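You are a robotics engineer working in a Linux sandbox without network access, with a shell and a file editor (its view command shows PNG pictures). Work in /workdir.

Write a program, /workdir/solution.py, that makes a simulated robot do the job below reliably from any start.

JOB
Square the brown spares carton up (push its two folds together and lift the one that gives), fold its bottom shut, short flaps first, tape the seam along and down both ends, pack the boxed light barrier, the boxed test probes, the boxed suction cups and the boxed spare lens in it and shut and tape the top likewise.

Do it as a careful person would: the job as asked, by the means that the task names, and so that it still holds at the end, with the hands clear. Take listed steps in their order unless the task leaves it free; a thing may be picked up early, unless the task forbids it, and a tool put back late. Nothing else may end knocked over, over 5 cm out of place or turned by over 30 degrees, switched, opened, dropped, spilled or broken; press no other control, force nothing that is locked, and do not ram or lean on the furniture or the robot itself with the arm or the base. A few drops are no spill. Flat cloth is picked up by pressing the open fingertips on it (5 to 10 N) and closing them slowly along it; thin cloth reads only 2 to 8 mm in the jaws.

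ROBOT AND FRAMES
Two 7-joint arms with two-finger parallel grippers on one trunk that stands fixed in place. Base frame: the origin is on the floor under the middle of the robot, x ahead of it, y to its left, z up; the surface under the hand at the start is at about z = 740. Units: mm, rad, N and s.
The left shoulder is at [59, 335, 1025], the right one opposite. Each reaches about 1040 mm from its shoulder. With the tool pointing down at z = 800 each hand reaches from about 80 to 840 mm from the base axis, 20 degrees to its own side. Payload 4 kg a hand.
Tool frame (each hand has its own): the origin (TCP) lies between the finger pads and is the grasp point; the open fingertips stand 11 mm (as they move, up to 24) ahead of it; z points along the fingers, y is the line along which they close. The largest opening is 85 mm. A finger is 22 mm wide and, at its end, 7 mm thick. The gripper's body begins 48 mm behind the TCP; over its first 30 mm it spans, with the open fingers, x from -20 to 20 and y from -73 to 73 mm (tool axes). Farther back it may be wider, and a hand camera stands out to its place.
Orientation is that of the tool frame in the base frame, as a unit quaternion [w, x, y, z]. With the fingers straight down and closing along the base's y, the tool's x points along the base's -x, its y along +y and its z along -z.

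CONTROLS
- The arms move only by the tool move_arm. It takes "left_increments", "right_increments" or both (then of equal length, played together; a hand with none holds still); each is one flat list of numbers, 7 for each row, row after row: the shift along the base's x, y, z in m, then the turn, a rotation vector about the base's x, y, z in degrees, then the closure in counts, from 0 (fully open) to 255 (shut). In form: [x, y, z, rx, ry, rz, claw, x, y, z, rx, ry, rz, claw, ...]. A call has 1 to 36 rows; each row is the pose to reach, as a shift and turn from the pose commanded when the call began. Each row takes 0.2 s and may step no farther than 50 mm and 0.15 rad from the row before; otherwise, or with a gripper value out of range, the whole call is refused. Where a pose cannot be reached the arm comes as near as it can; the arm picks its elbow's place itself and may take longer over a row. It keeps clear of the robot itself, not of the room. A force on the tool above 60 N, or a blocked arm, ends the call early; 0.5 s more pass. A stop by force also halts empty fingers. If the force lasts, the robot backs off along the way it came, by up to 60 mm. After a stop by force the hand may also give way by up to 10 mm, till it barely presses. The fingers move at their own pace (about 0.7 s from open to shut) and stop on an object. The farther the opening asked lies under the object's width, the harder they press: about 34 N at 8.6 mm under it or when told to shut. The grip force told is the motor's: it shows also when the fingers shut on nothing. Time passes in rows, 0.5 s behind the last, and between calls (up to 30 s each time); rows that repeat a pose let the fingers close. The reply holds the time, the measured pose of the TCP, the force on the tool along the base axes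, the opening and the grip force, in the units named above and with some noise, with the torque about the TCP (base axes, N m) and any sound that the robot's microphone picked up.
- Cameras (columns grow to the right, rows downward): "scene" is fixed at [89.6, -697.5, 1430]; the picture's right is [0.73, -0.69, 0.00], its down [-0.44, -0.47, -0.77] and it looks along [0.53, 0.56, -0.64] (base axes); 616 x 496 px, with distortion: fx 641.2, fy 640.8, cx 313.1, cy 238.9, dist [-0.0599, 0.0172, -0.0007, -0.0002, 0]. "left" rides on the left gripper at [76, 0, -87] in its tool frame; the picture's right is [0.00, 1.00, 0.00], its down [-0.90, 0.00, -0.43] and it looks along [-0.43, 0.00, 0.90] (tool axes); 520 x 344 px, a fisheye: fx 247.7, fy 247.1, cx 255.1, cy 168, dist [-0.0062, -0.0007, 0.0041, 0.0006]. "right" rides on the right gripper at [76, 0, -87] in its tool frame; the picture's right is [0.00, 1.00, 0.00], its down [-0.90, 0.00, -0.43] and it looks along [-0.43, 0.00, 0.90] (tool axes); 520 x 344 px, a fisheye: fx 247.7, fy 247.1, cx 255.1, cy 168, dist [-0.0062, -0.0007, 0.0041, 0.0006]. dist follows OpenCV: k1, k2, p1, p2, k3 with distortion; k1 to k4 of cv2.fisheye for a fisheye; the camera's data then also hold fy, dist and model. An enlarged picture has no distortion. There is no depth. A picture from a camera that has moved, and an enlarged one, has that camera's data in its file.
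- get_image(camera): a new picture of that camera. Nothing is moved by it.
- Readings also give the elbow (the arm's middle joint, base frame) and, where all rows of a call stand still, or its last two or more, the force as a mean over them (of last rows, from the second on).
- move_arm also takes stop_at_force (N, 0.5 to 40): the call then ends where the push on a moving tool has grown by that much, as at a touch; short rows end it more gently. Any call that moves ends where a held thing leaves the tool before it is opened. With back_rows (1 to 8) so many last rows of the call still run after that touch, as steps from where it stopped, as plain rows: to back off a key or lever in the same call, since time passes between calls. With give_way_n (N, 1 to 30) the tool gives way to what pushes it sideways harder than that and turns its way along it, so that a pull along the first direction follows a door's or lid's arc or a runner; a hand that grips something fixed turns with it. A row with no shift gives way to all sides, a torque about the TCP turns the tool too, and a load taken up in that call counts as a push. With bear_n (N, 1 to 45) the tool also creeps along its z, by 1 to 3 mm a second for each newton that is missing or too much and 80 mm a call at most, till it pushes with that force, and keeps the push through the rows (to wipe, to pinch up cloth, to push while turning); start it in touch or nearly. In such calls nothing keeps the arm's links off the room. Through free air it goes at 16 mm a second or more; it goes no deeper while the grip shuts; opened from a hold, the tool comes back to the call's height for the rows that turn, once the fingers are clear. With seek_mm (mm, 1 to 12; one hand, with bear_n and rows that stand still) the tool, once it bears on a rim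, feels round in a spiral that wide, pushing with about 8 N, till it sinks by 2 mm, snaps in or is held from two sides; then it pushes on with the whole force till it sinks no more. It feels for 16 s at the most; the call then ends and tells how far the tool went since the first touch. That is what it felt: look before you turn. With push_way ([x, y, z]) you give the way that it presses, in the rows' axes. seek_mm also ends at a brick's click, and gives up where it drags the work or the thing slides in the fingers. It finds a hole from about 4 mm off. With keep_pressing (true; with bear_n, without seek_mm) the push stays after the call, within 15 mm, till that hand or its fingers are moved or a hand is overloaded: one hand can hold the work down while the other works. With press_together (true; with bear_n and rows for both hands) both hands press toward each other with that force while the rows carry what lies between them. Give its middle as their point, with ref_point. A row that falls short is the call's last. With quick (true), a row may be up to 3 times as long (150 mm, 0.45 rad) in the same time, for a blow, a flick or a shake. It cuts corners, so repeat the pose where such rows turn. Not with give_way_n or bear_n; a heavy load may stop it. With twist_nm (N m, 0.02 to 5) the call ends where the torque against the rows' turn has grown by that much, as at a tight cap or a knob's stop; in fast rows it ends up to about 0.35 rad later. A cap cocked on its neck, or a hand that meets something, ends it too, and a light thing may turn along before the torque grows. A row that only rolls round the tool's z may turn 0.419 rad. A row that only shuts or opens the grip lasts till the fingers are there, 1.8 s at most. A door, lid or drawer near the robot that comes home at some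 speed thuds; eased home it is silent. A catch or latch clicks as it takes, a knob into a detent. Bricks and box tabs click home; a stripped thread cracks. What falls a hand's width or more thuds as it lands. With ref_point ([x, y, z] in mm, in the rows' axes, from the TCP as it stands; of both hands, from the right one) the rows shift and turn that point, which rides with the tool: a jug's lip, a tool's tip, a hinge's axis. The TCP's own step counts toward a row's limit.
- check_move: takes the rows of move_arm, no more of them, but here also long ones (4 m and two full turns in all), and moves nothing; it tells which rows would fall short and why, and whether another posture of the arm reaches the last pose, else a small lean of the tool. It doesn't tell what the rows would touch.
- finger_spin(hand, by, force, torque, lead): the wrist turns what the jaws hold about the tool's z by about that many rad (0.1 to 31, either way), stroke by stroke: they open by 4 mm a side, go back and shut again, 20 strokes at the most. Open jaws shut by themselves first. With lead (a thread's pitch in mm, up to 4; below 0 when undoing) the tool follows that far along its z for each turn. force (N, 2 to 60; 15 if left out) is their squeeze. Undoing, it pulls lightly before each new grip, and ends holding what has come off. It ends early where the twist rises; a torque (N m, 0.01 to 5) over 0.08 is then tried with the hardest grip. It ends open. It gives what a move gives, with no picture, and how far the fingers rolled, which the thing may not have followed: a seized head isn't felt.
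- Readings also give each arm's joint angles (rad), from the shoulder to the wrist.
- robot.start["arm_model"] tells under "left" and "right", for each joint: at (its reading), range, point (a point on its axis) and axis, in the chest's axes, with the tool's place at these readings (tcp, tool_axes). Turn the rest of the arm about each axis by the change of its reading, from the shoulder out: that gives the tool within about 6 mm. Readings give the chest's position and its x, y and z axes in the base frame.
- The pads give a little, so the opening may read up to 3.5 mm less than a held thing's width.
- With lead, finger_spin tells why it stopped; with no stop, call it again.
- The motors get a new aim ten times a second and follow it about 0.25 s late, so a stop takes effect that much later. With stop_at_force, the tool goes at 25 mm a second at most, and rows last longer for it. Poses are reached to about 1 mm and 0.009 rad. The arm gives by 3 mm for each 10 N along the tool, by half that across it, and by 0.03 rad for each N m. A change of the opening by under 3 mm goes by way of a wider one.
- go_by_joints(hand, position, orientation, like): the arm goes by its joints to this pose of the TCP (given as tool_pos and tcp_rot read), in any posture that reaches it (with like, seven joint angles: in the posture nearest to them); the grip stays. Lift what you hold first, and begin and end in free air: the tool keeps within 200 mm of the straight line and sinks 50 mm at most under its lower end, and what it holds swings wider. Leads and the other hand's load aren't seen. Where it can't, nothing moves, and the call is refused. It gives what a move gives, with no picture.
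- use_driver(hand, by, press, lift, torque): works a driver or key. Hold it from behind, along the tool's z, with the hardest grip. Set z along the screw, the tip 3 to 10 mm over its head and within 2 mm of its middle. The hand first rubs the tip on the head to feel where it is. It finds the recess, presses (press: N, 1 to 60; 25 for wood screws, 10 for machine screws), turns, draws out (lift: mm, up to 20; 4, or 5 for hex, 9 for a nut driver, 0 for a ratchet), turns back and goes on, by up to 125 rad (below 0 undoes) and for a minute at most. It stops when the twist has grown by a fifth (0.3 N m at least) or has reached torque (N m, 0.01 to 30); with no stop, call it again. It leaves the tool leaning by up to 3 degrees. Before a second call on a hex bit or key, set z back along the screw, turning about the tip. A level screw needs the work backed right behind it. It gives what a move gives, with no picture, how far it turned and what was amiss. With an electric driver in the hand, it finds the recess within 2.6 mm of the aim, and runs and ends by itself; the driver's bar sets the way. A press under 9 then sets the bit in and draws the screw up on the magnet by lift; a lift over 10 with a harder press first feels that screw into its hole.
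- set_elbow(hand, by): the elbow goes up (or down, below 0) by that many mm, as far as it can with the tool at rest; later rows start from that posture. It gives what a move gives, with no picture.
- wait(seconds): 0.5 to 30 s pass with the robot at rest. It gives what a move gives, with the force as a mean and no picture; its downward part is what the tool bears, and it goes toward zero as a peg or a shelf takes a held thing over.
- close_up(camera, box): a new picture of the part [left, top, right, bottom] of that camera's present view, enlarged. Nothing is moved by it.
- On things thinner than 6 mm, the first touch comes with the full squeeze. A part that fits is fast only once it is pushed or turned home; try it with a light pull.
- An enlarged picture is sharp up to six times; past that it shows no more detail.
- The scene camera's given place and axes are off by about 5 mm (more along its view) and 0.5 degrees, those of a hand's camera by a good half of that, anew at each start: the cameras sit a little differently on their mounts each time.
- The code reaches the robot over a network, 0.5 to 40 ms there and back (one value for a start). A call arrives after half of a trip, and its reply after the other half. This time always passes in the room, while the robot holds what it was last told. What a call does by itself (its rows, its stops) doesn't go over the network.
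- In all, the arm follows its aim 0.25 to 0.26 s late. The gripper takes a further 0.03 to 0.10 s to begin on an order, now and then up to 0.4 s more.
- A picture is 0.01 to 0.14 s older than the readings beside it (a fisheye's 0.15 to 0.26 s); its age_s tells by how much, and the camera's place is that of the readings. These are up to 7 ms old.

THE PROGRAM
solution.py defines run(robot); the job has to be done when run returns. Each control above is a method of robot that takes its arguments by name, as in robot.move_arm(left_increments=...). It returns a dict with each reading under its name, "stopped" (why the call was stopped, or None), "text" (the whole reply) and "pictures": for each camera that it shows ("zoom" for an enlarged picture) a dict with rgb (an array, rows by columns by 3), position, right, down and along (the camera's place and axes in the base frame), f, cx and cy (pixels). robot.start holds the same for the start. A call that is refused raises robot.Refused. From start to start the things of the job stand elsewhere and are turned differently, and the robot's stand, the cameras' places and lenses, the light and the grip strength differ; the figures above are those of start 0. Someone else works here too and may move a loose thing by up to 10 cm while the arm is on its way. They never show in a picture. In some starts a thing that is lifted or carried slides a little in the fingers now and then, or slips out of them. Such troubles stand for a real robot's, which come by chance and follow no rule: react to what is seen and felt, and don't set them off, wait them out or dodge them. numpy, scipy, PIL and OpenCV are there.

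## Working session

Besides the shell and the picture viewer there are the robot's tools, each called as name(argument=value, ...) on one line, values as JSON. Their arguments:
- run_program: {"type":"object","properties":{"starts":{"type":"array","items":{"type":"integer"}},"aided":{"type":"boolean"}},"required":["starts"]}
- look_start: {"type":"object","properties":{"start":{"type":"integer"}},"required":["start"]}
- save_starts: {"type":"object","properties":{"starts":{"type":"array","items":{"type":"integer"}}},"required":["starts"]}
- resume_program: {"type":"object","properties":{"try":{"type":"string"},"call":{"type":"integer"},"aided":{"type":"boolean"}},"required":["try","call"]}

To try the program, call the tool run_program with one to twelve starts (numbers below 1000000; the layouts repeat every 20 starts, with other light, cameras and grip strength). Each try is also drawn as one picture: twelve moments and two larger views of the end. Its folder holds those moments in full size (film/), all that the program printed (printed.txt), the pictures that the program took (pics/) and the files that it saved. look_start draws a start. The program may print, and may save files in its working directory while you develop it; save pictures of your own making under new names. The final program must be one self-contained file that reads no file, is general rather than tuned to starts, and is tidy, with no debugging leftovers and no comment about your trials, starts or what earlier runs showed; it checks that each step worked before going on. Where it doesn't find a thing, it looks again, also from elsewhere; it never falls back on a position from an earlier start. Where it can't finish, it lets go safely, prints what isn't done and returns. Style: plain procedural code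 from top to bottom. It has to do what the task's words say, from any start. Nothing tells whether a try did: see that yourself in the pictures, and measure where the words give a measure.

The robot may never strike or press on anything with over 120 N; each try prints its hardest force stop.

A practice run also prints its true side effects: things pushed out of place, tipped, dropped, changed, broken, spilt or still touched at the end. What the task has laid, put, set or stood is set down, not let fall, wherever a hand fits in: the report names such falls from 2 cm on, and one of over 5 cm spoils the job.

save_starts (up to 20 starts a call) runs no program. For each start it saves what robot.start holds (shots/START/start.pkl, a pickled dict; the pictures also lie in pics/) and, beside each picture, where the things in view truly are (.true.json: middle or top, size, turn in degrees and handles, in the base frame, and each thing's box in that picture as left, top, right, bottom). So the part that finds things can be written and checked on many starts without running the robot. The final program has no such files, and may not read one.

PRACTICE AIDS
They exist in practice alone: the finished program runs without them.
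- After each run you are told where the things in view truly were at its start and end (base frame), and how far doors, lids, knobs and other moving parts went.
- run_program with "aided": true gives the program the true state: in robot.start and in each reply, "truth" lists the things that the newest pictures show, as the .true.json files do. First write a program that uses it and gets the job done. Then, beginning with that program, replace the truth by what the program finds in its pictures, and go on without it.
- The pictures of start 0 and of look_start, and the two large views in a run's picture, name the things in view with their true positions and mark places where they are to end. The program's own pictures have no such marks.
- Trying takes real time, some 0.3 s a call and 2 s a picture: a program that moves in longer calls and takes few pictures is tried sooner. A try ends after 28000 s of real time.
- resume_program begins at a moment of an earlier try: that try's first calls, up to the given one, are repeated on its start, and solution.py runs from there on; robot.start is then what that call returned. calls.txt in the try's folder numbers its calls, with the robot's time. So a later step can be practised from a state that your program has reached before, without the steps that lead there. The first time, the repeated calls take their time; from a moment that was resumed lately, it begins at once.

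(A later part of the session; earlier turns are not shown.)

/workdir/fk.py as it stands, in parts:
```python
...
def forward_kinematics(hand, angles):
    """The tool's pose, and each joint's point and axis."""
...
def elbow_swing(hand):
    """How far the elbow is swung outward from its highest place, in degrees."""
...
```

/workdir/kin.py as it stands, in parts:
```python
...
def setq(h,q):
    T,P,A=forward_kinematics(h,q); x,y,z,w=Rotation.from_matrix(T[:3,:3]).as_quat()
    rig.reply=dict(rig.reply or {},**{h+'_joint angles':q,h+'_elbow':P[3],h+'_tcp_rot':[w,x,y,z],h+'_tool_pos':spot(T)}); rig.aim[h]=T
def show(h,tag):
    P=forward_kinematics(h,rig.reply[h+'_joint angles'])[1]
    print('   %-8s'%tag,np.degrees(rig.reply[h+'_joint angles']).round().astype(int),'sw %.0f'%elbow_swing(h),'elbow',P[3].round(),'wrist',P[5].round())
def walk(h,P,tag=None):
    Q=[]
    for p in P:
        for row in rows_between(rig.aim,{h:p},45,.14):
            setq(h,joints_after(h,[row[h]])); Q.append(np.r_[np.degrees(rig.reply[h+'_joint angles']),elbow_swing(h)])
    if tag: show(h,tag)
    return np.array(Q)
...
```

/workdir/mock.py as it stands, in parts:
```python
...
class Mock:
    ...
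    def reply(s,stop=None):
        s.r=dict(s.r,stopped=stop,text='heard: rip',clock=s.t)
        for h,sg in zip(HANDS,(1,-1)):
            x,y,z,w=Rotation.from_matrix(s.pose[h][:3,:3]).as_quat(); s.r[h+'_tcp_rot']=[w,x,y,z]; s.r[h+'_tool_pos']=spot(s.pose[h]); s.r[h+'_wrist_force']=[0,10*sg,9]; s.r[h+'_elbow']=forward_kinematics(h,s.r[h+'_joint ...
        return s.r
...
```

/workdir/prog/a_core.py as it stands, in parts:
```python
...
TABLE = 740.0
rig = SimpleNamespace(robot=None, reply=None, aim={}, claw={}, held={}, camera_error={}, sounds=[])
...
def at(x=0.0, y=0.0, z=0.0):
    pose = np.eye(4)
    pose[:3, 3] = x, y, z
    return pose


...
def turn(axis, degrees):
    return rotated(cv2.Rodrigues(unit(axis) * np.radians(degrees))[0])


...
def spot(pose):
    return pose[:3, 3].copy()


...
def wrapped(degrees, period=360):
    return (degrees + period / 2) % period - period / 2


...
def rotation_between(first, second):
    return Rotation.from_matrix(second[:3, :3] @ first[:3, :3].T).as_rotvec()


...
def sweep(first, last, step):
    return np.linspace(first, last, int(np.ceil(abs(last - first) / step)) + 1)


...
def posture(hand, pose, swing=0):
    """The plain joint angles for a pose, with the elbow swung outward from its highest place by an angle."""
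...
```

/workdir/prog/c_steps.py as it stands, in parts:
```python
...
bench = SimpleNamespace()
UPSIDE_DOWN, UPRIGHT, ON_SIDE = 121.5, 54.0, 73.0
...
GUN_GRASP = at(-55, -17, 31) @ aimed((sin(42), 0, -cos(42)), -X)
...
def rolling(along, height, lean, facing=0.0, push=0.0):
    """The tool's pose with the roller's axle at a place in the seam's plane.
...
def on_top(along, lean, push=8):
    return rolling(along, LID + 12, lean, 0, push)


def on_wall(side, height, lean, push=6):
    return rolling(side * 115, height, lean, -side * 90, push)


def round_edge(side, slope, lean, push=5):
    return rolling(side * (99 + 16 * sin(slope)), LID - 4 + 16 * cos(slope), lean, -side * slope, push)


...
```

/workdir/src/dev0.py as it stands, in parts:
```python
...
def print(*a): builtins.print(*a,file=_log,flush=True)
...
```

```bash
cd /workdir; cat prog/b_vision.py; cat prog/z_dev.py; cat prog/x1.py; cat qs.py; cat res.sh sum.sh
```

```text
# ---------------------------------------------------------------- seeing

# A thing's frame lies on the table under its middle. Its shape is a list of convex parts.
MAP_CORNER, MAP_CELLS, CELL = np.array([100.0, -840.0]), (200, 340), 4.0
FINGER_ROW = 185


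def block(length, width, height, x=0.0, y=0.0, bottom=0.0):
    return np.array([(x + a * length / 2, y + b * width / 2, z)
                     for a in (-1, 1) for b in (-1, 1) for z in (bottom, height)])


def colour_masks(rgb):
    """Tells the pixels apart by their colour, taking the teal table as the reference."""
    red, green, blue = np.log(cv2.GaussianBlur(np.float32(rgb), (0, 0), 0.6) + 4).transpose(2, 0, 1)
    red, blue, light = red - green, blue - green, green - 5.1
    teal = (red < -0.25) & (abs(blue) < 0.14) & (light > -1)
    if teal.sum() > 3000:
        red, blue, light = [layer - np.median(layer[teal]) for layer in (red, blue, light)]
        red -= 0.42
    grey = (abs(red) < 0.17) & (abs(blue) < 0.13)
    dark = (grey & (light < -0.55)) | (light < -2.3)
    dark[FINGER_ROW:] |= grown(grown(dark[FINGER_ROW:], -2), 11) > 0
    orange = (red > 0.25) & (blue < -0.6) & (light > -0.9)
    masks = {"table": (red < -0.22) & (abs(blue) < 0.15),
             "brown": (red > 0.04) & (red > -0.3 * blue) & (red - blue > 0.25) & ~orange,
             "orange": orange,
             "red": (red > 0.55) & (blue > -0.4),
             "print": (red > 0.36) & (blue > -0.35),
             "blue": blue > 0.18,
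             "yellow": (blue < -0.35) & (red > -0.14) & (red < -0.3 * blue),
             "green": (blue < -0.2) & (red < -0.14),
             "white": grey,
             "seen": True}
    masks["ground"] = masks["table"] | masks["brown"]
    return {name: mask & ~dark for name, mask in masks.items()}


def view_of(hand, picture):
    axes = np.array([picture["right"], picture["down"], picture["along"]])
    position = np.array(picture["position"]) + measured(hand)[:3, :3] @ rig.camera_error[hand]
    return SimpleNamespace(picture=picture, axes=axes, position=position, masks=colour_masks(picture["rgb"]))


def sampled(view, layers, points):
    """What some layers of a fisheye's picture show at a grid of points in space."""
    rays = (points - view.position) @ view.axes.T
    radius = np.hypot(rays[..., 0], rays[..., 1]) + 1e-9
    angle = np.minimum(np.arctan2(radius, rays[..., 2]), 1.4)
    picture = view.picture
    scale = angle * np.polyval([*picture["dist"][::-1], 1], angle ** 2) / radius
    columns = np.float32(picture["f"] * scale * rays[..., 0] + picture["cx"])
    rows = np.float32(picture["fy"] * scale * rays[..., 1] + picture["cy"])
    return [cv2.remap(np.float32(layer), columns, rows, cv2.INTER_LINEAR) for layer in layers]


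def level_grid(height, corner, cells, cell):
    xs, ys = np.meshgrid(*[corner[axis] + cell * np.arange(cells[axis]) for axis in (0, 1)])
    return np.stack([xs, ys, np.full_like(xs, height)], -1)


def from_above(view, names, height, corner=MAP_CORNER, cells=MAP_CELLS, cell=CELL):
    """Colour masks of a view as maps of a level plane: columns along x, rows along y."""
    return sampled(view, [view.masks[name] for name in names], level_grid(height, corner, cells, cell))


def steepness(view, height=TABLE, corner=MAP_CORNER, cells=MAP_CELLS, cell=CELL):
    """A map of how steeply a view looks down on a level plane, 1 at the most."""
    rays = level_grid(height, corner, cells, cell) - view.position
    return np.float32(-rays[..., 2] / np.linalg.norm(rays, axis=-1))


def map_points(mask):
    return MAP_CORNER + CELL * np.argwhere(mask)[:, ::-1]


def filled(outlines, corner=MAP_CORNER, cells=MAP_CELLS, cell=CELL):
    """A map on which the convex hulls of some sets of points are filled."""
    canvas = np.zeros(cells[::-1], np.uint8)
    for points in outlines:
        hull = cv2.convexHull(np.int32(np.round((points[:, :2] - corner) / cell * 16)))
        cv2.fillConvexPoly(canvas, hull, 1, shift=4)
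    return canvas


def grown(mask, cells):
    size = 2 * abs(int(cells)) + 1
    disc = cv2.getStructuringElement(cv2.MORPH_ELLIPSE, (size, size))
    return (cv2.dilate if cells > 0 else cv2.erode)(np.uint8(mask), disc)


def search(views, colour, backdrop, parts, region):
    """The pose within a region of the map at which a thing's outline matches its colour best."""
    height = TABLE + max(part[:, 2].max() for part in parts)
    own, table, seen = np.sum([steepness(view) ** 8 * from_above(view, (colour, backdrop, "seen"), height)
                               for view in views], axis=0)
    own, table = own / np.maximum(seen, 0.005), table / np.maximum(seen, 0.005)
    reach = int(max(np.hypot(part[:, 0], part[:, 1]).max() for part in parts) / CELL) + 6
    best, pose = -1.0, None
    for yaw in range(-180, 180, 10):
        inside = filled([placed(turn(Z, yaw), part) for part in parts], -reach * CELL, (2 * reach + 1,) * 2)
        around = grown(inside, 6) - grown(inside, 1)
        match = (cv2.filter2D(own, -1, np.float32(inside / inside.sum() - around / around.sum()))
                 * cv2.filter2D(table, -1, np.float32(around / around.sum())) * region)
        row, column = np.unravel_index(match.argmax(), match.shape)
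        if match[row, column] > best:
            best, pose = match[row, column], at(*(MAP_CORNER + CELL * np.array([column, row])), TABLE) @ turn(Z, yaw)
    return pose


def fit(view, colour, shape, guess, form=()):
    """Fits a thing's silhouette to a view, starting from a guess at its pose.

    shape gives the thing's parts; its arguments, if any, are fitted too, starting from form.
    The answer's quality, from 0 to 1, tells how well the silhouette's edge follows the colour's.
    """
    height = TABLE + max(part[:, 2].max() for part in shape(*form))

    def pose_at(values):
        return at(*values[:2]) @ guess @ turn(Z, values[2])

    def silhouette(values):
        rays = [placed(pose_at(values), part) - view.position for part in shape(*values[3:])]
        return [view.position + ray * (height - view.position[2]) / ray[:, 2:] for ray in rays]

    values = np.array([0.0, 0.0, 0.0, *form])
    extent = np.vstack(silhouette(values))[:, :2]
    cell = max(np.ptp(extent, axis=0).max() / 300, 0.5)
    window = extent.min(0) - 60, tuple(np.int32((np.ptp(extent, axis=0) + 120) / cell)), cell
    own, table, seen = from_above(view, (colour, "table", "seen"), height, *window)
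    weight = (own - table - 0.25 * (seen - own - table)) * steepness(view, height, *window) ** 3
    for spread in (10, 2):
        values = minimize(lambda values: -cv2.sumElems(weight * filled(silhouette(values), *window))[0], values,
                          method="Nelder-Mead",
                          options={"initial_simplex": np.r_[[values], values + spread * np.eye(len(values))],
                                   "xatol": 0.15, "fatol": np.inf}).x
    inside = filled(silhouette(values), *window)
    near, far = np.array([0.008, 0.033]) * np.linalg.norm(spot(guess) - view.position) / cell
    inner, outer = grown(inside, -near) - grown(inside, -far), grown(inside, far) - grown(inside, near)
    quality = (own * inner).sum() / max((seen * inner).sum(), 0.6 * inner.sum(), 1) - (own * outer).sum() / max(outer.sum(), 1)
    return SimpleNamespace(pose=pose_at(values), form=values[3:], quality=quality, score=(weight * inside).sum() * cell ** 2)


def share_of(view, colour, part, pose):
    """How much of a part's top shows a colour."""
    window = spot(pose)[:2] - 200, (200, 200), 2.0
    mask, = from_above(view, [colour], spot(pose)[2] + part[:, 2].max(), *window)
    return mask[filled([placed(pose, part)], *window) > 0].mean()


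def tape_contrast(view, points, across):
    """How much more orange a view is on a band of the tape's width, through some points, than beside it."""
    offsets = np.arange(-41, 42, 2)
    grid = points[:, None] + offsets[:, None] * across
    red, _, blue = np.log(np.array(sampled(view, view.picture["rgb"].transpose(2, 0, 1), grid)) + 8)
    return (red - blue)[:, abs(offsets) < 24].mean(axis=1) - (red - blue)[:, abs(offsets) > 24].mean(axis=1)


def flat_carton():
    return [block(241, 337, 8)]


def lying_carton(angle):
    """The carton on a long wall, its short walls at an angle to the table."""
    return [np.r_[block(242, 205, 0, y=70 * cos(angle)),
                  block(242, 205, 0, y=-70 * cos(angle)) + (6 + 140 * abs(sin(angle))) * Z]]


def standing_carton(height):
    def shape(angle):
        return [np.vstack([block(0, 205, height, side * 72.5 * sin(angle), side * 70 * cos(angle)) for side in (1, -1)])]
    return shape


def half_shut_carton(middle):
    """The standing carton with its short flaps down and its long flaps up."""
    return lambda: [block(145, 205, middle + 49), *[block(3, 198, middle + 121, side * 71) for side in (1, -1)]]


def tape_gun():
    """The gun's red parts: the hub of its roll, and its handle."""
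    hub = np.array([(35.5 + 35.5 * cos(angle), 10.8 + 35.5 * sin(angle), 55) for angle in range(0, 360, 15)])
    return [hub, block(128, 21, 42, -88, -17, 16)]


# ---------------------------------------------------------------- finding things

CAMERA = at(76, 0, -87) @ turn(Y, -11.5)


def eye(point, distance, camera, gaze=-Z):
    """The tool's pose that has a point in the middle of the view that the fingers leave free."""
    return at(*point) @ aimed(gaze, camera) @ at(z=-distance) @ np.linalg.inv(CAMERA)


def go_to_look(**goals):
    """Takes hands as near to their viewpoints as they come."""
    try:
        fly(**{hand: within_reach(hand, goal) for hand, goal in goals.items()})
    except OutOfReach:
        pass


def snapshot(hand):
    take_reply(rig.robot.wait(seconds=0.5))
    return view_of(hand, rig.robot.get_image(camera=hand)["pictures"][hand])


def survey(hands, shift=0):
    """Views of the table from high above."""
    views = []
    for hand in hands:
        set_opening(hand, 85)
    for x, tilt in ((390, 0), (530, 25)):
        go_to_look(**{hand: at(x, (170 if hand == "left" else -400) + shift, 1130) @ turn(Y, -tilt) @ aimed(-Z, X)
                      for hand in hands})
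        views += [snapshot(hand) for hand in hands]
    return views


def refit(view, thing):
    """Updates a thing's pose from a view if it is seen well there."""
    found = fit(view, thing.colour, thing.shape, thing.pose, thing.form)
    dev_fit(thing, found, view)  #dev
    if found.quality > 0.5:
        thing.pose, thing.form = found.pose, found.form
    return found.quality > 0.5


def seek(views, thing):
    """Sets a thing's pose to its best match in some views; of two like ends, the one nearer its old turn."""
    pose = search(views, thing.colour, "ground" if thing.fallen else "table", thing.shape(*thing.form), bench.region)
    reversed_ = thing is not bench.gun and abs(wrapped(heading(pose) - heading(thing.pose))) > 90
    thing.pose = pose @ turn(Z, 180 * reversed_)


def locate(hand, thing, viewpoint):
    """Looks at a thing from a viewpoint, a function of its pose, until it is seen where it was expected."""
    shifts = [0, -150 * side_of(hand), 100 * side_of(hand)]
    for _ in range(7):
        go_to_look(**{hand: viewpoint(thing.pose)})
        view, expected = snapshot(hand), thing.pose
        if not refit(view, thing):
            seek([view], thing)
            if not refit(view, thing):
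                if not shifts:
                    break
                thing.pose = expected
                seek(survey([hand], shifts.pop(0)), thing)
                continue
        if apart(thing.pose, expected) < 25 and abs(wrapped(heading(thing.pose) - heading(expected))) < 15:
            return view
    raise Failure(f"the {thing.name} is not found")


def calibrate(hand, thing):
    """Finds how far a hand's camera sits from its given place by looking at one thing from two sides."""
    top = max(part[:, 2].max() for part in thing.shape()) * Z
    for _ in range(3):
        equations, places = [], []
        for camera in (-Y, Y):
            locate(hand, thing, lambda pose: eye(spot(pose) + top, 240, camera))
            equations.append(np.c_[np.eye(2), -measured(hand)[:2, :2]])
            places.append(spot(thing.pose)[:2])
        error = np.linalg.lstsq(np.vstack(equations), np.hstack(places), rcond=None)[0][2:]
        log('   calibrated', hand, error)  #dev
        if np.abs(error).max() < 10:
            rig.camera_error[hand] = np.r_[error, 0]
            return


import os, pickle, glob, builtins, time
from PIL import Image
np.set_printoptions(precision=1, suppress=True, linewidth=220)
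_log = open('log.txt', 'w'); _calls = open('calls.pkl', 'wb')
dev = SimpleNamespace(n=0, truth={}, fresh=[], pics=True, heard=0, end='b', fits=[], npic=2)
def log(*a): builtins.print(*a, file=_log, flush=True)
class Counted:
    def __init__(s, r): s.r = r; s.Refused = r.Refused; s.start = r.start
    def __getattr__(s, k):
        def f(**kw):
            dev.n += 1
            before = bench_state()
            r = getattr(s.r, k)(**kw)
            pickle.dump((dev.n, k, kw, {a: b for a, b in r.items() if a not in ('pictures',)}, before), _calls); _calls.flush()
            if r.get('truth') and k == 'get_image':
                dev.fresh = r['truth']; dev.truth.update({t['name']: t for t in r['truth']})
            return r
        return f
def ab(n): return ''.join(w[0] for w in n[20:].replace(' flap', '').split())
def state(tag, cam=None):
    s = ''
    if cam: rig.robot.get_image(camera=cam)
    if dev.aided and tag in dev.tags:
        if cam != 'scene': rig.robot.get_image(camera='scene')
        c = dev.truth.get('brown spares carton') or {}
        s = '%s %s %s %s' % ([int(v) for v in c.get('centre', [])], c.get('yaw'), c.get('tilt'), ' '.join(sorted('%s=%.0f' % (ab(t['name']), t['now']) for t in dev.fresh if 'now' in t and 'carton' in t['name'] and abs(t['now']) > 2 and ab(t['name']) not in ('bw', 'rw'))))
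    else: dev.fresh = []
    snd = rig.sounds[dev.heard:]; dev.heard = len(rig.sounds)
    log('%-9s t%.0f #%d' % (tag, rig.reply['clock'], dev.n), s, 'F', force('left'), force('right'), 'w %.0f %.0f' % (opening('left'), opening('right')), {k: snd.count(k) for k in set(snd)} or '')
dev.tags = ('45', '95', 'shorts', '52', 'held', 'free', 'FAILED')
def joints(tag=''):
    log('   q', tag, *[np.degrees(rig.reply[h + '_joint angles']).round().astype(int) for h in HANDS])
def expect(**least):
    for t in dev.fresh:
        k = ab(t['name'])
        if 'now' in t and k[1:] == dev.end and t['now'] < least.get(k[0], -99): log('   UNEXPECTED', k, t['now'])
def dev_fit(thing, found, view):
    s = ''; t = dev.truth.get({'tape gun': 'red tape gun', 'carton': 'brown spares carton'}.get(thing.name, thing.name))
    if t and view is not None and not any(f['name'] == t['name'] for f in dev.fresh): t = None
    if t:
        c, yaw, per = np.array(t['centre'][:2]), t['yaw'], 90
        if thing.name == 'carton':
            th = dev.truth.get('brown spares carton left wall', {'now': 90})['now']; P = found.pose
            yaw = heading(P) + wrapped(yaw - heading(P), 90); M = at(*c, 0) @ turn(Z, yaw)
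            if t['tilt'] < 45: cands = [placed(M, (0, s_ * 70 * cos(th), 0))[:2] for s_ in (1, -1)]
            else: cands = [placed(M, (s_ * 71.5, -70 * cos(th), 0))[:2] for s_ in (1, -1)]
            c = min(cands, key=lambda p: np.linalg.norm(p - spot(P)[:2])); s = ' th %.0f' % th
        s = 'err %s %.1f' % (spot(found.pose)[:2] - c, wrapped(heading(found.pose) - yaw, per)) + s
    log('   fit t%.0f %s' % (rig.reply['clock'], thing.name[-9:]), spot(found.pose)[:2].round(), '%.1f' % heading(found.pose), np.array(found.form) if len(found.form) else '', 'q%.2f' % found.quality, s)
    if view is not None:
        dev.fits.append(dict(name=thing.name, given=list(view.picture['position']), position=view.position, parts=thing.shape(*found.form), pose=found.pose, guess=thing.pose, q=found.quality, colour=thing.colour))
        pickle.dump(dev.fits, open('fits.pkl', 'wb'))
def dev_map(area):
    o = np.zeros(area.shape + (3,), np.uint8); o[bench.free > 0] = 0, 110, 120; o[area > 0] += np.uint8([90, 0, 0])
    for t in (*bench.boxes, bench.gun): o[footprint(t) > 0] = dict(blue=(0, 0, 255), yellow=(255, 255, 0), green=(0, 255, 0), white=(255, 255, 255), red=(255, 0, 0))[t.colour]
    Image.fromarray(o.transpose(1, 0, 2)[::-1, ::-1]).save('map.png')
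def variant(n):
    import fcntl
    with open('/workdir/variant.cnt', 'r+') as f:
        fcntl.flock(f, fcntl.LOCK_EX); k = int(f.read() or 0); f.seek(0); f.write(str(k + 1)); f.truncate()
    log('VARIANT', k % n); return k % n
def dev_travel(hand, angles):
    off = np.degrees(np.array(rig.reply[hand + '_joint angles']) - angles)
    if np.abs(off).max() > 20: joints('OFF LIKE %s %s' % (hand, off.round()))
def dev_gun():
    g = [t for t in dev.fresh if t['name'] == 'red tape gun']
    if g:
        G = measured('right') @ np.linalg.inv(GUN_GRASP); c = placed(np.linalg.inv(G), g[0]['centre'])
        log('   gun truly', c, 'by tilt %.1f by yaw %.1f' % ((g[0]['tilt'] - np.degrees(np.arccos(G[2, 2]))) / cos(42), wrapped(heading(G) - g[0]['yaw']) / sin(42)))
_run = run
def run(robot):
    dev.aided = bool(robot.start.get('truth')); dev.truth = {t['name']: t for t in robot.start.get('truth') or []}
    _run(Counted(robot))
def load_calls(p):
    o = []; f = open(p + '/calls.pkl', 'rb')
    try:
        while 1: o.append(pickle.load(f))
    except EOFError: return o
def pose_in(r, h):
    w, x, y, z = r[h + '_tcp_rot']; return at(*r[h + '_tool_pos']) @ rotated(Rotation.from_quat([x, y, z, w]).as_matrix())
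def aims_of(C):
    aim, claw, out = {}, {}, {}
    for n, k, kw, r, *rest in C:
        if rest: aim = dict(rest[0]['aim']); claw = dict(rest[0]['claw'])
        if k == 'move_arm':
            stop = r['stopped'] or ''.join(l for l in r['text'].splitlines() if 'out of reach' in l)
            for h in HANDS:
                inc = kw.get(h + '_increments')
                if inc:
                    R = np.reshape(inc, (-1, 7)); row = R[(int(stop.split('row ')[1].split()[0].strip(':,')) if 'row ' in stop else len(R)) - 1]; claw[h] = int(row[6])
                    if h in aim: aim[h] = at(*spot(aim[h]) + row[:3] * 1000) @ rotated(Rotation.from_rotvec(np.radians(row[3:6])).as_matrix() @ aim[h][:3, :3])
                if h not in aim or r['stopped'] or h + ' hand out of reach' in stop: aim[h] = pose_in(r, h)
        elif k == 'go_by_joints':
            w, x, y, z = kw['orientation']; aim[kw['hand']] = at(*kw['position']) @ rotated(Rotation.from_quat([x, y, z, w]).as_matrix())
        out[n] = dict(aim), dict(claw)
    return out
def bench_state():
    b = {k: v for k, v in vars(bench).items() if k not in ('boxes', 'gun', 'carton', 'held', 'free', 'region')}
    things = [*getattr(bench, 'boxes', []), *[getattr(bench, k) for k in ('gun', 'carton') if hasattr(bench, k)]]
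    if hasattr(bench, 'free') and not os.path.exists('maps.pkl'): pickle.dump((bench.free, bench.region), open('maps.pkl', 'wb'))
    return dict(aim=dict(rig.aim), claw=dict(rig.claw), err=dict(rig.camera_error), bench=b, things={t.name: {k: v for k, v in vars(t).items() if k != 'shape'} for t in things}, held={h: t.name for h, t in rig.held.items()})
def restore(robot, run, call):
    """the program's state as it was just before call + 1"""
    p = '/workdir/runs/' + run; C = load_calls(p); dev.aided = bool(robot.start.get('truth'))
    connect(Counted(robot)); dev.n = call; list_things()
    nxt = [c for c in C if c[0] == call + 1][0]
    if len(nxt) > 4:
        s = nxt[4]; rig.aim.update(s['aim']); rig.camera_error.update(s['err']); vars(bench).update(s['bench'])
        rig.claw.update(aims_of(C)[call][1]); bench.free, bench.region = pickle.load(open(p + '/maps.pkl', 'rb'))
        for t in (*bench.boxes, bench.gun, bench.carton):
            vars(t).update(s['things'][t.name]); rig.held.update({h: t for h, name in s['held'].items() if name == t.name})
    else:
        a, c = aims_of(C)[call]; rig.aim.update(a); rig.claw.update(c)

def run(robot):
    dev.aided = True
    connect(Counted(robot))
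    move(**{hand: at(z=1130 - spot(rig.aim[hand])[2]) @ rig.aim[hand] for hand in HANDS})
    park("right")
    for p, g, c in (((330, 330, 1200), (-0.5, -1, -0.1), Z), ((330, 200, 1330), (-0.9, -0.6, -0.9), Z)):
        try:
            travel("left", at(*p) @ aimed(g, c), 20)
        except Failure as e: log(e)
        snapshot("left"); joints()
# usage: qs.py rundir hand first last : joints call by call
import sys
exec(open('/workdir/kin.py').read()); src=open('/workdir/prog/z_dev.py').read(); exec(src[src.index('def load_calls'):src.index('def bench_state')])
h=sys.argv[2]
for n,k,kw,r,*_ in load_calls(sys.argv[1]):
    if int(sys.argv[3])<=n<=int(sys.argv[4]) and (h+'_increments' in kw or kw.get('hand')==h):
        rig.reply=r; T=measured(h); w=from_shoulder(h,T)
        print(n,k[:6],spot(T).round(),'z',T[:3,2].round(2),np.degrees(r[h+'_joint angles']).round().astype(int),'sw %.0f'%elbow_swing(h),'wrist',w.round(),'F',np.round(r[h+'_wrist_force']),'w%.0f'%opening(h),(r['stopped'] or '')[:60])
#!/bin/bash
# usage: [R=run] [S=start] [T=tail] [G=grep] res.sh [npics cols scale] : logs of a run (default the last)
cd /workdir; n=${R:+$(printf %03d $R)}; n=${n:-$(ls runs | tail -1 | cut -c1-3)}
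for d in $(ls -d runs/${n}_start${S:-*}); do
echo "=== $d $(date +%T) $(tail -1 $d/calls.txt)"; cat $d/log.txt 2>/dev/null | grep -E "${G:-.}" | tail -n ${T:-200} | sed -E 's/ +/ /g; s/\[ /[/g' | cut -c1-${W:-200}; tail -n 1 $d/printed.txt | cut -c1-300
done
[ -n "$1" ] && ./mont.py v/a.png ${2:-3} ${3:-0.8} $(ls $d/pics/*.png | tail -$1)
true
#!/bin/bash
# usage: [R=run] [S=start] [T=tail] [G=grep] sum.sh : logs without the routine lines
cd /workdir; n=${R:+$(printf %03d $R)}; n=${n:-$(ls runs | tail -1 | cut -c1-3)}
for d in $(ls -d runs/${n}_start${S:-*}); do
echo "=== $d $(date +%T) $(tail -1 $d/calls.txt)"
grep -vE "q9.00|as much as was asked|^   (print|room|press|calibrated|touch)|^(pressed|gripped|put down|squeezed|down|pinched|near|shut|alone) |fit .* q(0.[7-9]|1.0)" $d/log.txt | grep -E "${G:-.}" | tail -n ${T:-200} | sed -E 's/ +/ /g; s/\[ /[/g; s/approached as far as the arm can: //; s/\(1 is at the shoulder\)//; s/the commanded pose is now the measured one//; s/([0-9])\.[0-9]([] ])/\1\2/g; s/([0-9])\.([] ])/\1\2/g' | cut -c1-${W:-170}
grep -v "^The carton" $d/printed.txt | tail -n 1 | cut -c1-150
done
```

```bash
cd /workdir; cat kin.py; ls runs | grep -E "^(059|06)" | tr '\n' ' '; grep -nE "^(gun up|start|corner|middle|alone|steady|edge|torn|free)" runs/059_start48/log.txt | cut -c1-40; diff prog_059/c_steps.py prog/c_steps.py | grep -n -iE "elbow|travel" | head -20
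```

```text
exec(open('/workdir/u.py').read()); exec(open('/workdir/prog/c_steps.py').read()); exec(open('/workdir/fk.py').read())
np.set_printoptions(precision=1,suppress=True,linewidth=200)
def setq(h,q):
    T,P,A=forward_kinematics(h,q); x,y,z,w=Rotation.from_matrix(T[:3,:3]).as_quat()
    rig.reply=dict(rig.reply or {},**{h+'_joint angles':q,h+'_elbow':P[3],h+'_tcp_rot':[w,x,y,z],h+'_tool_pos':spot(T)}); rig.aim[h]=T
def show(h,tag):
    P=forward_kinematics(h,rig.reply[h+'_joint angles'])[1]
    print('   %-8s'%tag,np.degrees(rig.reply[h+'_joint angles']).round().astype(int),'sw %.0f'%elbow_swing(h),'elbow',P[3].round(),'wrist',P[5].round())
def walk(h,P,tag=None):
    Q=[]
    for p in P:
        for row in rows_between(rig.aim,{h:p},45,.14):
            setq(h,joints_after(h,[row[h]])); Q.append(np.r_[np.degrees(rig.reply[h+'_joint angles']),elbow_swing(h)])
    if tag: show(h,tag)
    return np.array(Q)
def lift(h,tag=None,lim=15):
    q=np.array(rig.reply[h+'_joint angles']); T0=rig.aim[h]
    for _ in range(90):
        T,P,A=forward_kinematics(h,q); J=np.r_[np.cross(A,spot(T)-P).T/300,A.T]; n=np.linalg.svd(J)[2][-1]; g=np.cross(A[:3],P[3]-P[:3])[:,2]@n[:3]
        way=unit(P[5]-P[1]); up=unit(Z-way*way[2]); e=P[3]-P[1]
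        if abs(np.degrees(np.arctan2(e@np.cross(up,way),e@up)))<lim: break
        q+=n*np.clip(g/300,-.08,.08)+np.linalg.pinv(J)@np.r_[(spot(T0)-spot(T))/300,rotation_between(T,T0)]
    setq(h,q)
    if tag: show(h,tag)
059_start17 059_start19 059_start41 059_start48 059_start54 059_start9 060_start48 061_start100 061_start102 061_start103 061_start104 061_start105 061_start106 061_start107 061_start110 061_start111 061_start112 65:gun up    t358 #175  F [-1.8 -0.2 14.
70:start     t376 #182  F [-2.5  2.8 20.
71:corner    t387 #184  F [-0.6  0.1 19.
74:middle    t391 #186  F [-1.8  0.3 21.
77:alone     t405 #190  F [-0.2 -0.3  0.
78:steady    t411 #192  F [ 2.5 -7.2 23.
80:edge      t420 #194  F [ 1.  -6.7 21.
94:torn      t440 #205  F [ 0.2 -4.1 22.
95:free      t444 #207 [406, -245, 861] 
170:gun up    t827 #388  F [-1.7  1.3 13
175:start     t845 #395  F [-3.9  3.3 22
176:corner    t856 #397  F [-2.7 -0.4 20
179:middle    t861 #399  F [-3.  -0.1 22
182:alone     t876 #403  F [-0.2  0.  -0
183:steady    t881 #405  F [ 1.3 -6.  19
185:edge      t890 #407  F [ 0.  -6.  21
178:>     travel("right", within_reach("right", at(z=250) @ tool))
220:<             travel("right", at(z=130) @ grasp)
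241:<     travel("right", at(z=250) @ grasp)
267:<     raise_elbow("right")
269:>     set_elbow("right", 1418)
279:<     raise_elbow("right")
281:>     set_elbow("right", 1500)
287:<     travel("right", carton @ rolling(-190, 105, 42), 8)
290:>     travel_twisted("right", carton @ rolling(-190, 105, 42), 9)
294:<     raise_elbow("right")
297:>     set_elbow("right", 1500)
```

```bash
cd /workdir; python3 qs.py runs/059_start48 right 389 410 | cut -c1-150; echo;  python3 qs.py runs/059_start48 right 176 209 | cut -c1-150 | sed -n '1p;4,13p;20,30p'; diff prog_059/c_steps.py prog/c_steps.py | sed -n 260,300p; grep -n -A8 "def raise_elbow" prog_059/a_core.py
```

```text
389 go_by_ [ 514. -530. 1023.] z [ 0.7  0.6 -0.5] [-66  32 -14 101 -58  69  76] sw 9 wrist [ 249. -367.  152.] F [-0. -0. -5.] w22 
391 move_a [ 513. -529. 1023.] z [ 0.7  0.6 -0.5] [-66  32 -14 101 -58  69  76] sw 9 wrist [ 248. -367.  152.] F [ 0. -0. -5.] w22 
394 move_a [ 501. -455.  917.] z [ 0.6  0.6 -0.5] [-63  38 -17 117 -67  53  96] sw 11 wrist [ 246. -293.   57.] F [ 1. -6. -4.] w22 
395 move_a [ 500. -454.  953.] z [ 0.6  0.6 -0.5] [-63  33 -17 116 -65  56  90] sw 10 wrist [ 245. -292.   93.] F [ 0. -5. -5.] w22 
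396 move_a [ 475. -294. 1057.] z [ 0.7  0.  -0.7] [-52 -14 -46 130 -45  19  52] sw -18 wrist [195.  34. 250.] F [-1.  0. -0.] w22 
397 move_a [ 470. -256. 1057.] z [ 0.7 -0.  -0.7] [-59 -22 -59 130 -42  19  43] sw -31 wrist [186.  88. 246.] F [0. 1. 2.] w22 
398 move_a [ 469. -256. 1057.] z [ 0.7 -0.  -0.7] [-59 -22 -59 130 -42  19  43] sw -31 wrist [186.  89. 246.] F [ 0. -0.  4.] w22 
399 move_a [ 456. -172. 1057.] z [ 0.7 -0.  -0.7] [-61 -33 -68 125 -44  27  30] sw -49 wrist [174. 169. 247.] F [-0. -0.  4.] w22 
400 set_el [ 456. -170. 1057.] z [ 0.7 -0.  -0.7] [-41 -10 -72 125  40  24 -53] sw -15 wrist [174. 168. 247.] F [ 1. -0.  6.] w22 
403 move_a [ 435.  -38. 1043.] z [ 0.8 -0.2 -0.6] [ -70  -33 -115  106   29   43  -51] sw -35 wrist [142. 373. 206.] F [-0. -1.  6.] w22 
405 set_el [ 435.  -37. 1043.] z [ 0.8 -0.2 -0.6] [ -91  -23 -148  106   51   55  -70] sw -16 wrist [142. 375. 206.] F [-1.  0.  4.] w22 
406 move_a [419.  59. 976.] z [ 0.8 -0.4 -0.4] [ -91  -48 -155   85   48   72  -63] sw -20 wrist [117. 530.  86.] F [-2.  4. -4.] w22 
407 move_a [419.  59. 976.] z [ 0.8 -0.4 -0.4] [ -91  -48 -155   85   48   72  -63] sw -20 wrist [117. 530.  86.] F [-2.  3. -4.] w22 
408 move_a [419.  57. 976.] z [ 0.8 -0.4 -0.4] [ -91  -47 -155   86   48   71  -63] sw -20 wrist [116. 527.  87.] F [-1.  5. -4.] w22 
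409 move_a [420.  55. 953.] z [ 0.8 -0.4 -0.4] [ -91  -50 -154   86   47   70  -65] sw -20 wrist [118. 528.  61.] F [ 0.  3. -3.] w22 
410 move_a [419.  54. 953.] z [ 0.8 -0.4 -0.4] [ -90  -50 -154   87   47   69  -65] sw -21 wrist [117. 524.  63.] F [-1.  4. -3.] w22 

176 go_by_ [ 552. -537. 1090.] z [ 0.6  0.6 -0.5] [-61  33 -13  84 -54  79  63] sw 9 wrist [ 307. -395.  219.] F [-1.  0. -4.] w22 
182 move_a [ 531. -462. 1020.] z [ 0.6  0.6 -0.5] [-58  30 -15 102 -56  67  74] sw 9 wrist [ 297. -321.  161.] F [ 1. -4. -4.] w22 
183 move_a [ 490. -308. 1125.] z [ 0.7  0.1 -0.7] [-46 -14 -32 119 -39  34  54] sw -15 wrist [211.  -2. 316.] F [ 1. -2. -0.] w22 
184 move_a [ 480. -269. 1126.] z [ 0.7  0.  -0.7] [-50 -20 -42 120 -36  32  47] sw -27 wrist [197.  54. 314.] F [ 1. -2.  8.] w22 
185 move_a [ 480. -269. 1126.] z [ 0.7  0.  -0.7] [-50 -20 -42 120 -36  33  47] sw -26 wrist [197.  53. 314.] F [-0. -1.  6.] w22 
186 move_a [ 456. -186. 1126.] z [ 0.7  0.1 -0.7] [-52 -29 -52 118 -38  37  36] sw -44 wrist [175. 128. 316.] F [-1. -1.  6.] w22 
187 set_el [ 456. -185. 1126.] z [ 0.7  0.1 -0.7] [-23 -17 -42 118   1  29  -3] sw -21 wrist [175. 128. 316.] F [0. 0. 4.] w22 
190 move_a [ 421.  -56. 1112.] z [ 0.8 -0.2 -0.6] [-53 -35 -87 106   9  42 -21] sw -49 wrist [121. 330. 275.] F [ 0. -0.  5.] w22 
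192 set_el [ 420.  -56. 1112.] z [ 0.8 -0.2 -0.6] [ -74  -13 -132  107   49   56  -57] sw -15 wrist [121. 330. 275.] F [-1. -1.  4.] w22 
193 move_a [ 396.   38. 1046.] z [ 0.8 -0.3 -0.4] [ -86  -36 -154   94   53   71  -60] sw -17 wrist [ 79. 480. 157.] F [-1.  4. -4.] w22 
194 move_a [ 396.   38. 1046.] z [ 0.8 -0.3 -0.4] [ -86  -36 -154   94   53   71  -60] sw -17 wrist [ 79. 480. 157.] F [-1.  3. -4.] w22 
201 move_a [ 400.   23. 1008.] z [ 0.8 -0.3 -0.4] [ -87  -38 -155   99   55   67  -66] sw -16 wrist [ 83. 467. 116.] F [-0.  2. -5.] w22 
202 move_a [ 400.   21. 1008.] z [ 0.8 -0.3 -0.4] [ -86  -38 -154   99   54   66  -66] sw -18 wrist [ 84. 462. 119.] F [-1.  4. -4.] w22 
203 move_a [ 400.   20. 1008.] z [ 0.8 -0.3 -0.4] [ -86  -37 -154  100   54   66  -66] sw -18 wrist [ 84. 460. 120.] F [-2.  6. -5.] w22 
204 move_a [ 402.   15. 1001.] z [ 0.8 -0.4 -0.4] [ -86  -39 -153  100   54   66  -66] sw -18 wrist [ 86. 461. 108.] F [-1.  2. -3.] w22 
205 move_a [ 411.  -20. 1200.] z [ 0.7 -0.1 -0.7] [ -85   -6 -147   92   44   67  -51] sw -8 wrist [121. 330. 381.] F [ 0.  0. -4.] w22 
208 move_a [ 550. -532. 1121.] z [ 0.6  0.6 -0.5] [ -83   73 -113   78   37   73   -6] sw 101 wrist [ 315. -388.  264.] F [ 0. -0. -5.] w22 
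209 set_el [ 550. -532. 1122.] z [ 0.6  0.6 -0.5] [-62  31 -17  79 -49  81  57] sw 11 wrist [ 316. -388.  264.] F [-0.  1. -4.] w22 
>                 return
>             shift_gun(gun.home)
>     raise Failure("the tape gun can't be put back")
706,707d719
<     if not holds_gun():
<         raise Failure("the tape gun has slipped out")
748c760
<     raise_elbow("right")
---
>     set_elbow("right", 1418)
750c762
<     hold = np.linalg.inv(carton) @ rig.aim["left"]
---
>     first = np.linalg.inv(carton) @ rig.aim["left"]
752c764
<     move([at(z=33) @ hold, at(40, 70, 53) @ hold, at(110, 145) @ steadying(60)], frame=carton, step=[8, 30, 45])
---
>     move([at(z=33) @ first, at(40, 70, 53) @ first, at(110, 145) @ steadying(60)], frame=carton, step=[8, 30, 45])
758c770
<     raise_elbow("right")
---
>     set_elbow("right", 1500)
772c784
<     state('torn')  #dev
---
>     state('torn'); joints()  #dev
777,778c789,791
<     travel("right", carton @ rolling(-190, 105, 42), 8)
<     move(at(z=-6) @ rig.aim["left"])
---
>     travel_twisted("right", carton @ rolling(-190, 105, 42), 9)
>     joints('twisted')  #dev
>     move(at(z=-13) @ left_on_long(97), frame=carton)
795,796c808,809
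<     raise_elbow("right")
<     joints('raised')  #dev
---
>     set_elbow("right", 1500)
>     joints('over')  #dev
818a832,835
> def holds_flaps(middle):
226:def raise_elbow(hand):
227-    before = measured(hand)
228-    take_reply(rig.robot.set_elbow(hand=hand, by=400))
229-    if apart(measured(hand), before) > 2:
230-        rig.aim[hand] = measured(hand) @ np.linalg.inv(before) @ rig.aim[hand]
231-
232-
233-SHOULDER = np.array([60, 335.4, 1024.9])
234-UPPER_ARM, FOREARM, HAND = 421.0, 314.0, 309.0
```

```bash
cd /workdir; cat fk.py; cat u.py | head -20; cat > e1.py <<'E'
exec(open('/workdir/kin.py').read())
import sys
bench.gun=SimpleNamespace(grasp=GUN_GRASP)
def toswing(h,target,tag=None):
    q=np.array(rig.reply[h+'_joint angles']); T0=rig.aim[h]
    for _ in range(200):
        setq(h,q); s=elbow_swing(h)
        if abs(s-target)<1: break
        T,P,A=forward_kinematics(h,q); J=np.r_[np.cross(A,spot(T)-P).T/300,A.T]; n=np.linalg.svd(J)[2][-1]
        setq(h,q+n*.01); d=wrapped(elbow_swing(h)-s)/.01
        q=q+n*np.clip((target-s)/d,-.05,.05)+np.linalg.pinv(J)@np.r_[(spot(T0)-spot(T))/300,rotation_between(T,T0)]
    setq(h,q)
    if tag: show(h,tag)
h='right'
if __name__=='__main__':
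 for wy in (-190,-147):
  for mid in (UPRIGHT,):
    C=at(450,wy,TABLE+mid)@turn(Z,10)
    for s0 in (9,50,75,100):
        print(wy,mid,s0)
        setq(h,posture(h,C@rolling(-190,105,42),s0)); show(h,'start')
        walk(h,[C@rolling(-135,-10,42),C@on_wall(-1,-5,42)],'wall')
        walk(h,[C@on_wall(-1,32,42)]+[C@round_edge(-1,s,s*.6-12) for s in sweep(90,0,7.5)]+[C@on_top(-78,-12)],'corner')
        walk(h,[C@on_top(15,-10)],'middle')
        walk(h,[C@on_top(80,-30)],'80')
        walk(h,[C@round_edge(1,s,-30-s/4) for s in sweep(0,90,10)]+[C@on_wall(1,-10,-53)],'last')
E
python3 e1.py
```

```text
# The left arm's joints with all readings zero; the right arm is its mirror image.
JOINT_POINTS = np.array([[60, 330, 896.5], [60, 335.4, 1024.9], [60, 341.8, 1235.3], [60, 335.4, 1445.6],
                         [60, 329, 1654.1], [60, 328.9, 1760], [60, 328.7, 1927.4]])
JOINT_AXES = np.array([-Z, Y, Z, Y, Z, Y, Z])
UPPER_ARM, FOREARM = 421.0, 314.0


def forward_kinematics(hand, angles):
    """The tool's pose, and each joint's point and axis."""
    side = side_of(hand)
    chain, points, axes = np.eye(4), [], []
    for point, axis, angle in zip(JOINT_POINTS * (1, side, 1), JOINT_AXES * (side, 1, side), angles):
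        points.append(placed(chain, point))
        axes.append(chain[:3, :3] @ axis)
        chain = chain @ at(*point) @ turn(axis, np.degrees(angle)) @ at(*-point)
    return chain @ at(60, 328.7 * side, 2069.5) @ turn(Z, 180), np.array(points), np.array(axes)


def joints_after(hand, poses):
    """The joint angles that the arm would have after these poses, were there no limits."""
    angles = np.array(rig.reply[hand + "_joint angles"])
    last = rig.aim
    for pose in poses:
        for row in rows_between(last, {hand: pose}, 40.0, 0.15):
            for _ in range(2):
                tool, points, axes = forward_kinematics(hand, angles)
                error = np.r_[(spot(row[hand]) - spot(tool)) / 300, rotation_between(tool, row[hand])]
                jacobian = np.r_[np.cross(axes, spot(tool) - points).T / 300, axes.T]
                angles += jacobian.T @ np.linalg.solve(jacobian @ jacobian.T + 0.003 * np.eye(6), error)
        last = {hand: pose}
    return angles


def elbow_swing(hand):
    """How far the elbow is swung outward from its highest place, in degrees."""
    way = unit(from_shoulder(hand, measured(hand)))
    up = unit(Z - way * way[2])
    elbow = rig.reply[hand + "_elbow"] - JOINT_POINTS[1] * (1, side_of(hand), 1)
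    return np.degrees(np.arctan2(elbow @ np.cross(up, way) * side_of(hand), elbow @ up))


# offline helpers on top of prog/
import os,json,glob,pickle,time
from PIL import Image
for f in ('a_core','b_vision'): exec(open(f'/workdir/prog/{f}.py').read())
np.set_printoptions(precision=1,suppress=True,linewidth=200)
def loadpic(f):
    im=json.load(open(f[:-4]+'.json')); im['rgb']=np.array(Image.open(f).convert('RGB')); return im
def mkview(im,err=(0,0,0)):
    ax=np.array([im['right'],im['down'],im['along']])
    return SimpleNamespace(picture=im,axes=ax,position=np.array(im['position'])+err,masks=colour_masks(im['rgb']))
def proj(view,P):
    r=(np.asarray(P,float)-view.position)@view.axes.T; rad=np.hypot(r[:,0],r[:,1])+1e-9; a=np.arctan2(rad,r[:,2]); p=view.picture
    s=a*np.polyval([*p['dist'][::-1],1],a*a)/rad
    return np.c_[p['f']*s*r[:,0]+p['cx'],p['fy']*s*r[:,1]+p['cy']]
def draw(img,view,parts,pose,sc=1,col=(255,0,255)):
    for part in parts:
        P=placed(pose,part); h=P[:,2].max(); r=P-view.position; Q=view.position+r*(h-view.position[2])/r[:,2:]
        H=Q[cv2.convexHull(np.float32(Q[:,:2]),returnPoints=False).ravel()]
        D=np.vstack([np.linspace(a,b,12) for a,b in zip(H,np.roll(H,-1,0))])
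        cv2.polylines(img,[np.int32(((proj(view,D)+.5)*sc-.5)*16)],True,col,1,cv2.LINE_AA,4)
-190 54.0 9
   start    [-68  31 -17 102 -57  69  76] sw 10 elbow [ 137. -534. 1385.] wrist [ 306. -699. 1178.]
   wall     [-67  40 -20 119 -68  52  99] sw 14 elbow [ 160. -578. 1350.] wrist [ 292. -628. 1069.]
   corner   [-58 -25 -55 134 -64  19  66] sw -36 elbow [ -41. -181. 1405.] wrist [ 226. -255. 1257.]
   middle   [-61 -39 -62 130 -62  29  49] sw -58 elbow [ -79.  -99. 1348.] wrist [ 212. -178. 1259.]
   80       [-63 -71 -68 111 -49  50  20] sw -92 elbow [-131.   21. 1157.] wrist [ 177.   22. 1220.]
   last     [-65 -95 -75  91 -42  63   3] sw -104 elbow [-126.   45.  981.] wrist [ 150.  176. 1056.]
-190 54.0 50
   start    [-97  50 -71 102 -18  46  43] sw 50 elbow [  11. -645. 1299.] wrist [ 300. -693. 1185.]
   wall     [-93  62 -67 118 -15  23  51] sw 55 elbow [  30. -697. 1229.] wrist [ 292. -628. 1069.]
   corner   [-203   15 -211  137    3    8    2] sw -19 elbow [ -36. -270. 1430.] wrist [ 226. -256. 1257.]
   middle   [-218   22 -238  133    0   13  -11] sw -32 elbow [ -59. -219. 1413.] wrist [ 212. -178. 1259.]
   80       [-235   48 -268  114   -3   34  -22] sw -58 elbow [-113.  -66. 1303.] wrist [ 177.   22. 1221.]
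   last     [-242   74 -283   94   -4   51  -28] sw -69 elbow [-119.   34. 1136.] wrist [ 150.  176. 1056.]
-190 54.0 75
   start    [-100   66  -91  102   16   46   12] sw 75 elbow [ -19. -704. 1200.] wrist [ 295. -695. 1188.]
   wall     [-96  72 -79 118  24  24  14] sw 71 elbow [   6. -726. 1157.] wrist [ 292. -629. 1069.]
   corner   [-184   12 -196  136   44   10  -38] sw -12 elbow [ -28. -306. 1436.] wrist [ 226. -256. 1258.]
   middle   [-196   12 -226  133   51   19  -62] sw -17 elbow [ -23. -289. 1436.] wrist [ 212. -178. 1259.]
   80       [-243   28 -296  114   41   43  -65] sw -28 elbow [ -24. -146. 1394.] wrist [ 177.   22. 1221.]
   last     [-252   58 -311   94   31   57  -58] sw -39 elbow [ -41.   14. 1246.] wrist [ 150.  176. 1056.]
-190 54.0 100
   start    [ -97   82 -110  102   43   57  -12] sw 100 elbow [  -4. -741. 1088.] wrist [ 291. -698. 1188.]
   wall     [-96  88 -95 118  59  38 -19] sw 93 elbow [   1. -746. 1043.] wrist [ 292. -629. 1069.]
   corner   [-109   13 -136  134   78   28  -73] sw 8 elbow [  17. -407. 1437.] wrist [ 226. -255. 1257.]
   middle   [-103    5 -145  131   72   34  -82] sw -0 elbow [  35. -360. 1444.] wrist [ 212. -178. 1259.]
   80       [ -94  -19 -157  112   60   56  -79] sw -10 elbow [  53. -187. 1421.] wrist [ 177.   22. 1221.]
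   last     [ -92  -50 -161   92   55   70  -74] sw -15 elbow [  51.   -6. 1293.] wrist [ 150.  176. 1056.]
-147 54.0 9
   start    [-66  28 -18 109 -60  65  78] sw 10 elbow [ 133. -511. 1398.] wrist [ 305. -656. 1178.]
   wall     [-64  38 -23 125 -76  48 105] sw 15 elbow [ 166. -566. 1357.] wrist [ 292. -585. 1069.]
   corner   [-61 -30 -62 132 -60  21  54] sw -44 elbow [ -53. -146. 1386.] wrist [ 226. -212. 1257.]
   middle   [-61 -44 -66 126 -59  32  38] sw -63 elbow [ -89.  -75. 1324.] wrist [ 212. -135. 1259.]
   80       [-64 -72 -70 103 -46  53  12] sw -93 elbow [-127.   26. 1149.] wrist [ 177.   65. 1220.]
   last     [-68 -94 -76  81 -39  68  -3] sw -103 elbow [-109.   54.  991.] wrist [ 150.  219. 1056.]
-147 54.0 50
   start    [-97  48 -74 109 -20  40  42] sw 50 elbow [  10. -637. 1309.] wrist [ 299. -650. 1185.]
   wall     [-91  62 -69 124 -17  15  51] sw 57 elbow [  45. -698. 1228.] wrist [ 292. -585. 1069.]
   corner   [-215   18 -230  134    8   10  -11] sw -25 elbow [ -39. -241. 1424.] wrist [ 226. -213. 1257.]
   middle   [-224   24 -250  129    3   16  -21] sw -35 elbow [ -59. -195. 1406.] wrist [ 212. -135. 1259.]
   80       [-237   48 -274  107    0   39  -28] sw -57 elbow [-103.  -56. 1299.] wrist [ 177.   65. 1221.]
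   last     [-246   73 -287   84   -1   58  -31] sw -66 elbow [ -97.   43. 1139.] wrist [ 150.  219. 1056.]
-147 54.0 75
   start    [-100   65  -94  109   19   40    6] sw 75 elbow [ -15. -702. 1207.] wrist [ 295. -651. 1188.]
   wall     [-93  70 -78 124  28  15   7] sw 68 elbow [  29. -722. 1175.] wrist [ 292. -586. 1069.]
   corner   [-185   10 -208  134   58   17  -61] sw -12 elbow [ -13. -306. 1439.] wrist [ 226. -213. 1258.]
   middle   [-183    3 -228  128   65   33  -81] sw -7 elbow [  31. -312. 1445.] wrist [ 212. -135. 1259.]
   80       [-147  -32 -235  106   78   90  -92] sw 28 elbow [ 235. -197. 1384.] wrist [ 177.   65. 1220.]
   last     [-124  -60 -221   84   86  108  -84] sw 34 elbow [ 246.  -19. 1238.] wrist [ 150.  219. 1056.]
-147 54.0 100
   start    [ -96   82 -111  109   48   52  -20] sw 101 elbow [   4. -742. 1091.] wrist [ 290. -655. 1188.]
   wall     [-94  86 -93 124  68  31 -31] sw 90 elbow [  22. -748. 1063.] wrist [ 292. -586. 1069.]
   corner   [ -95    8 -132  132   76   33  -79] sw 5 elbow [  39. -385. 1442.] wrist [ 226. -212. 1257.]
   middle   [ -90    0 -137  126   68   35  -84] sw -4 elbow [  44. -323. 1446.] wrist [ 212. -135. 1259.]
   80       [ -86  -26 -147  104   52   54  -73] sw -17 elbow [  31. -146. 1402.] wrist [ 177.   65. 1221.]
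   last     [ -87  -55 -153   82   46   70  -65] sw -23 elbow [  25.   16. 1262.] wrist [ 150.  219. 1056.]
```

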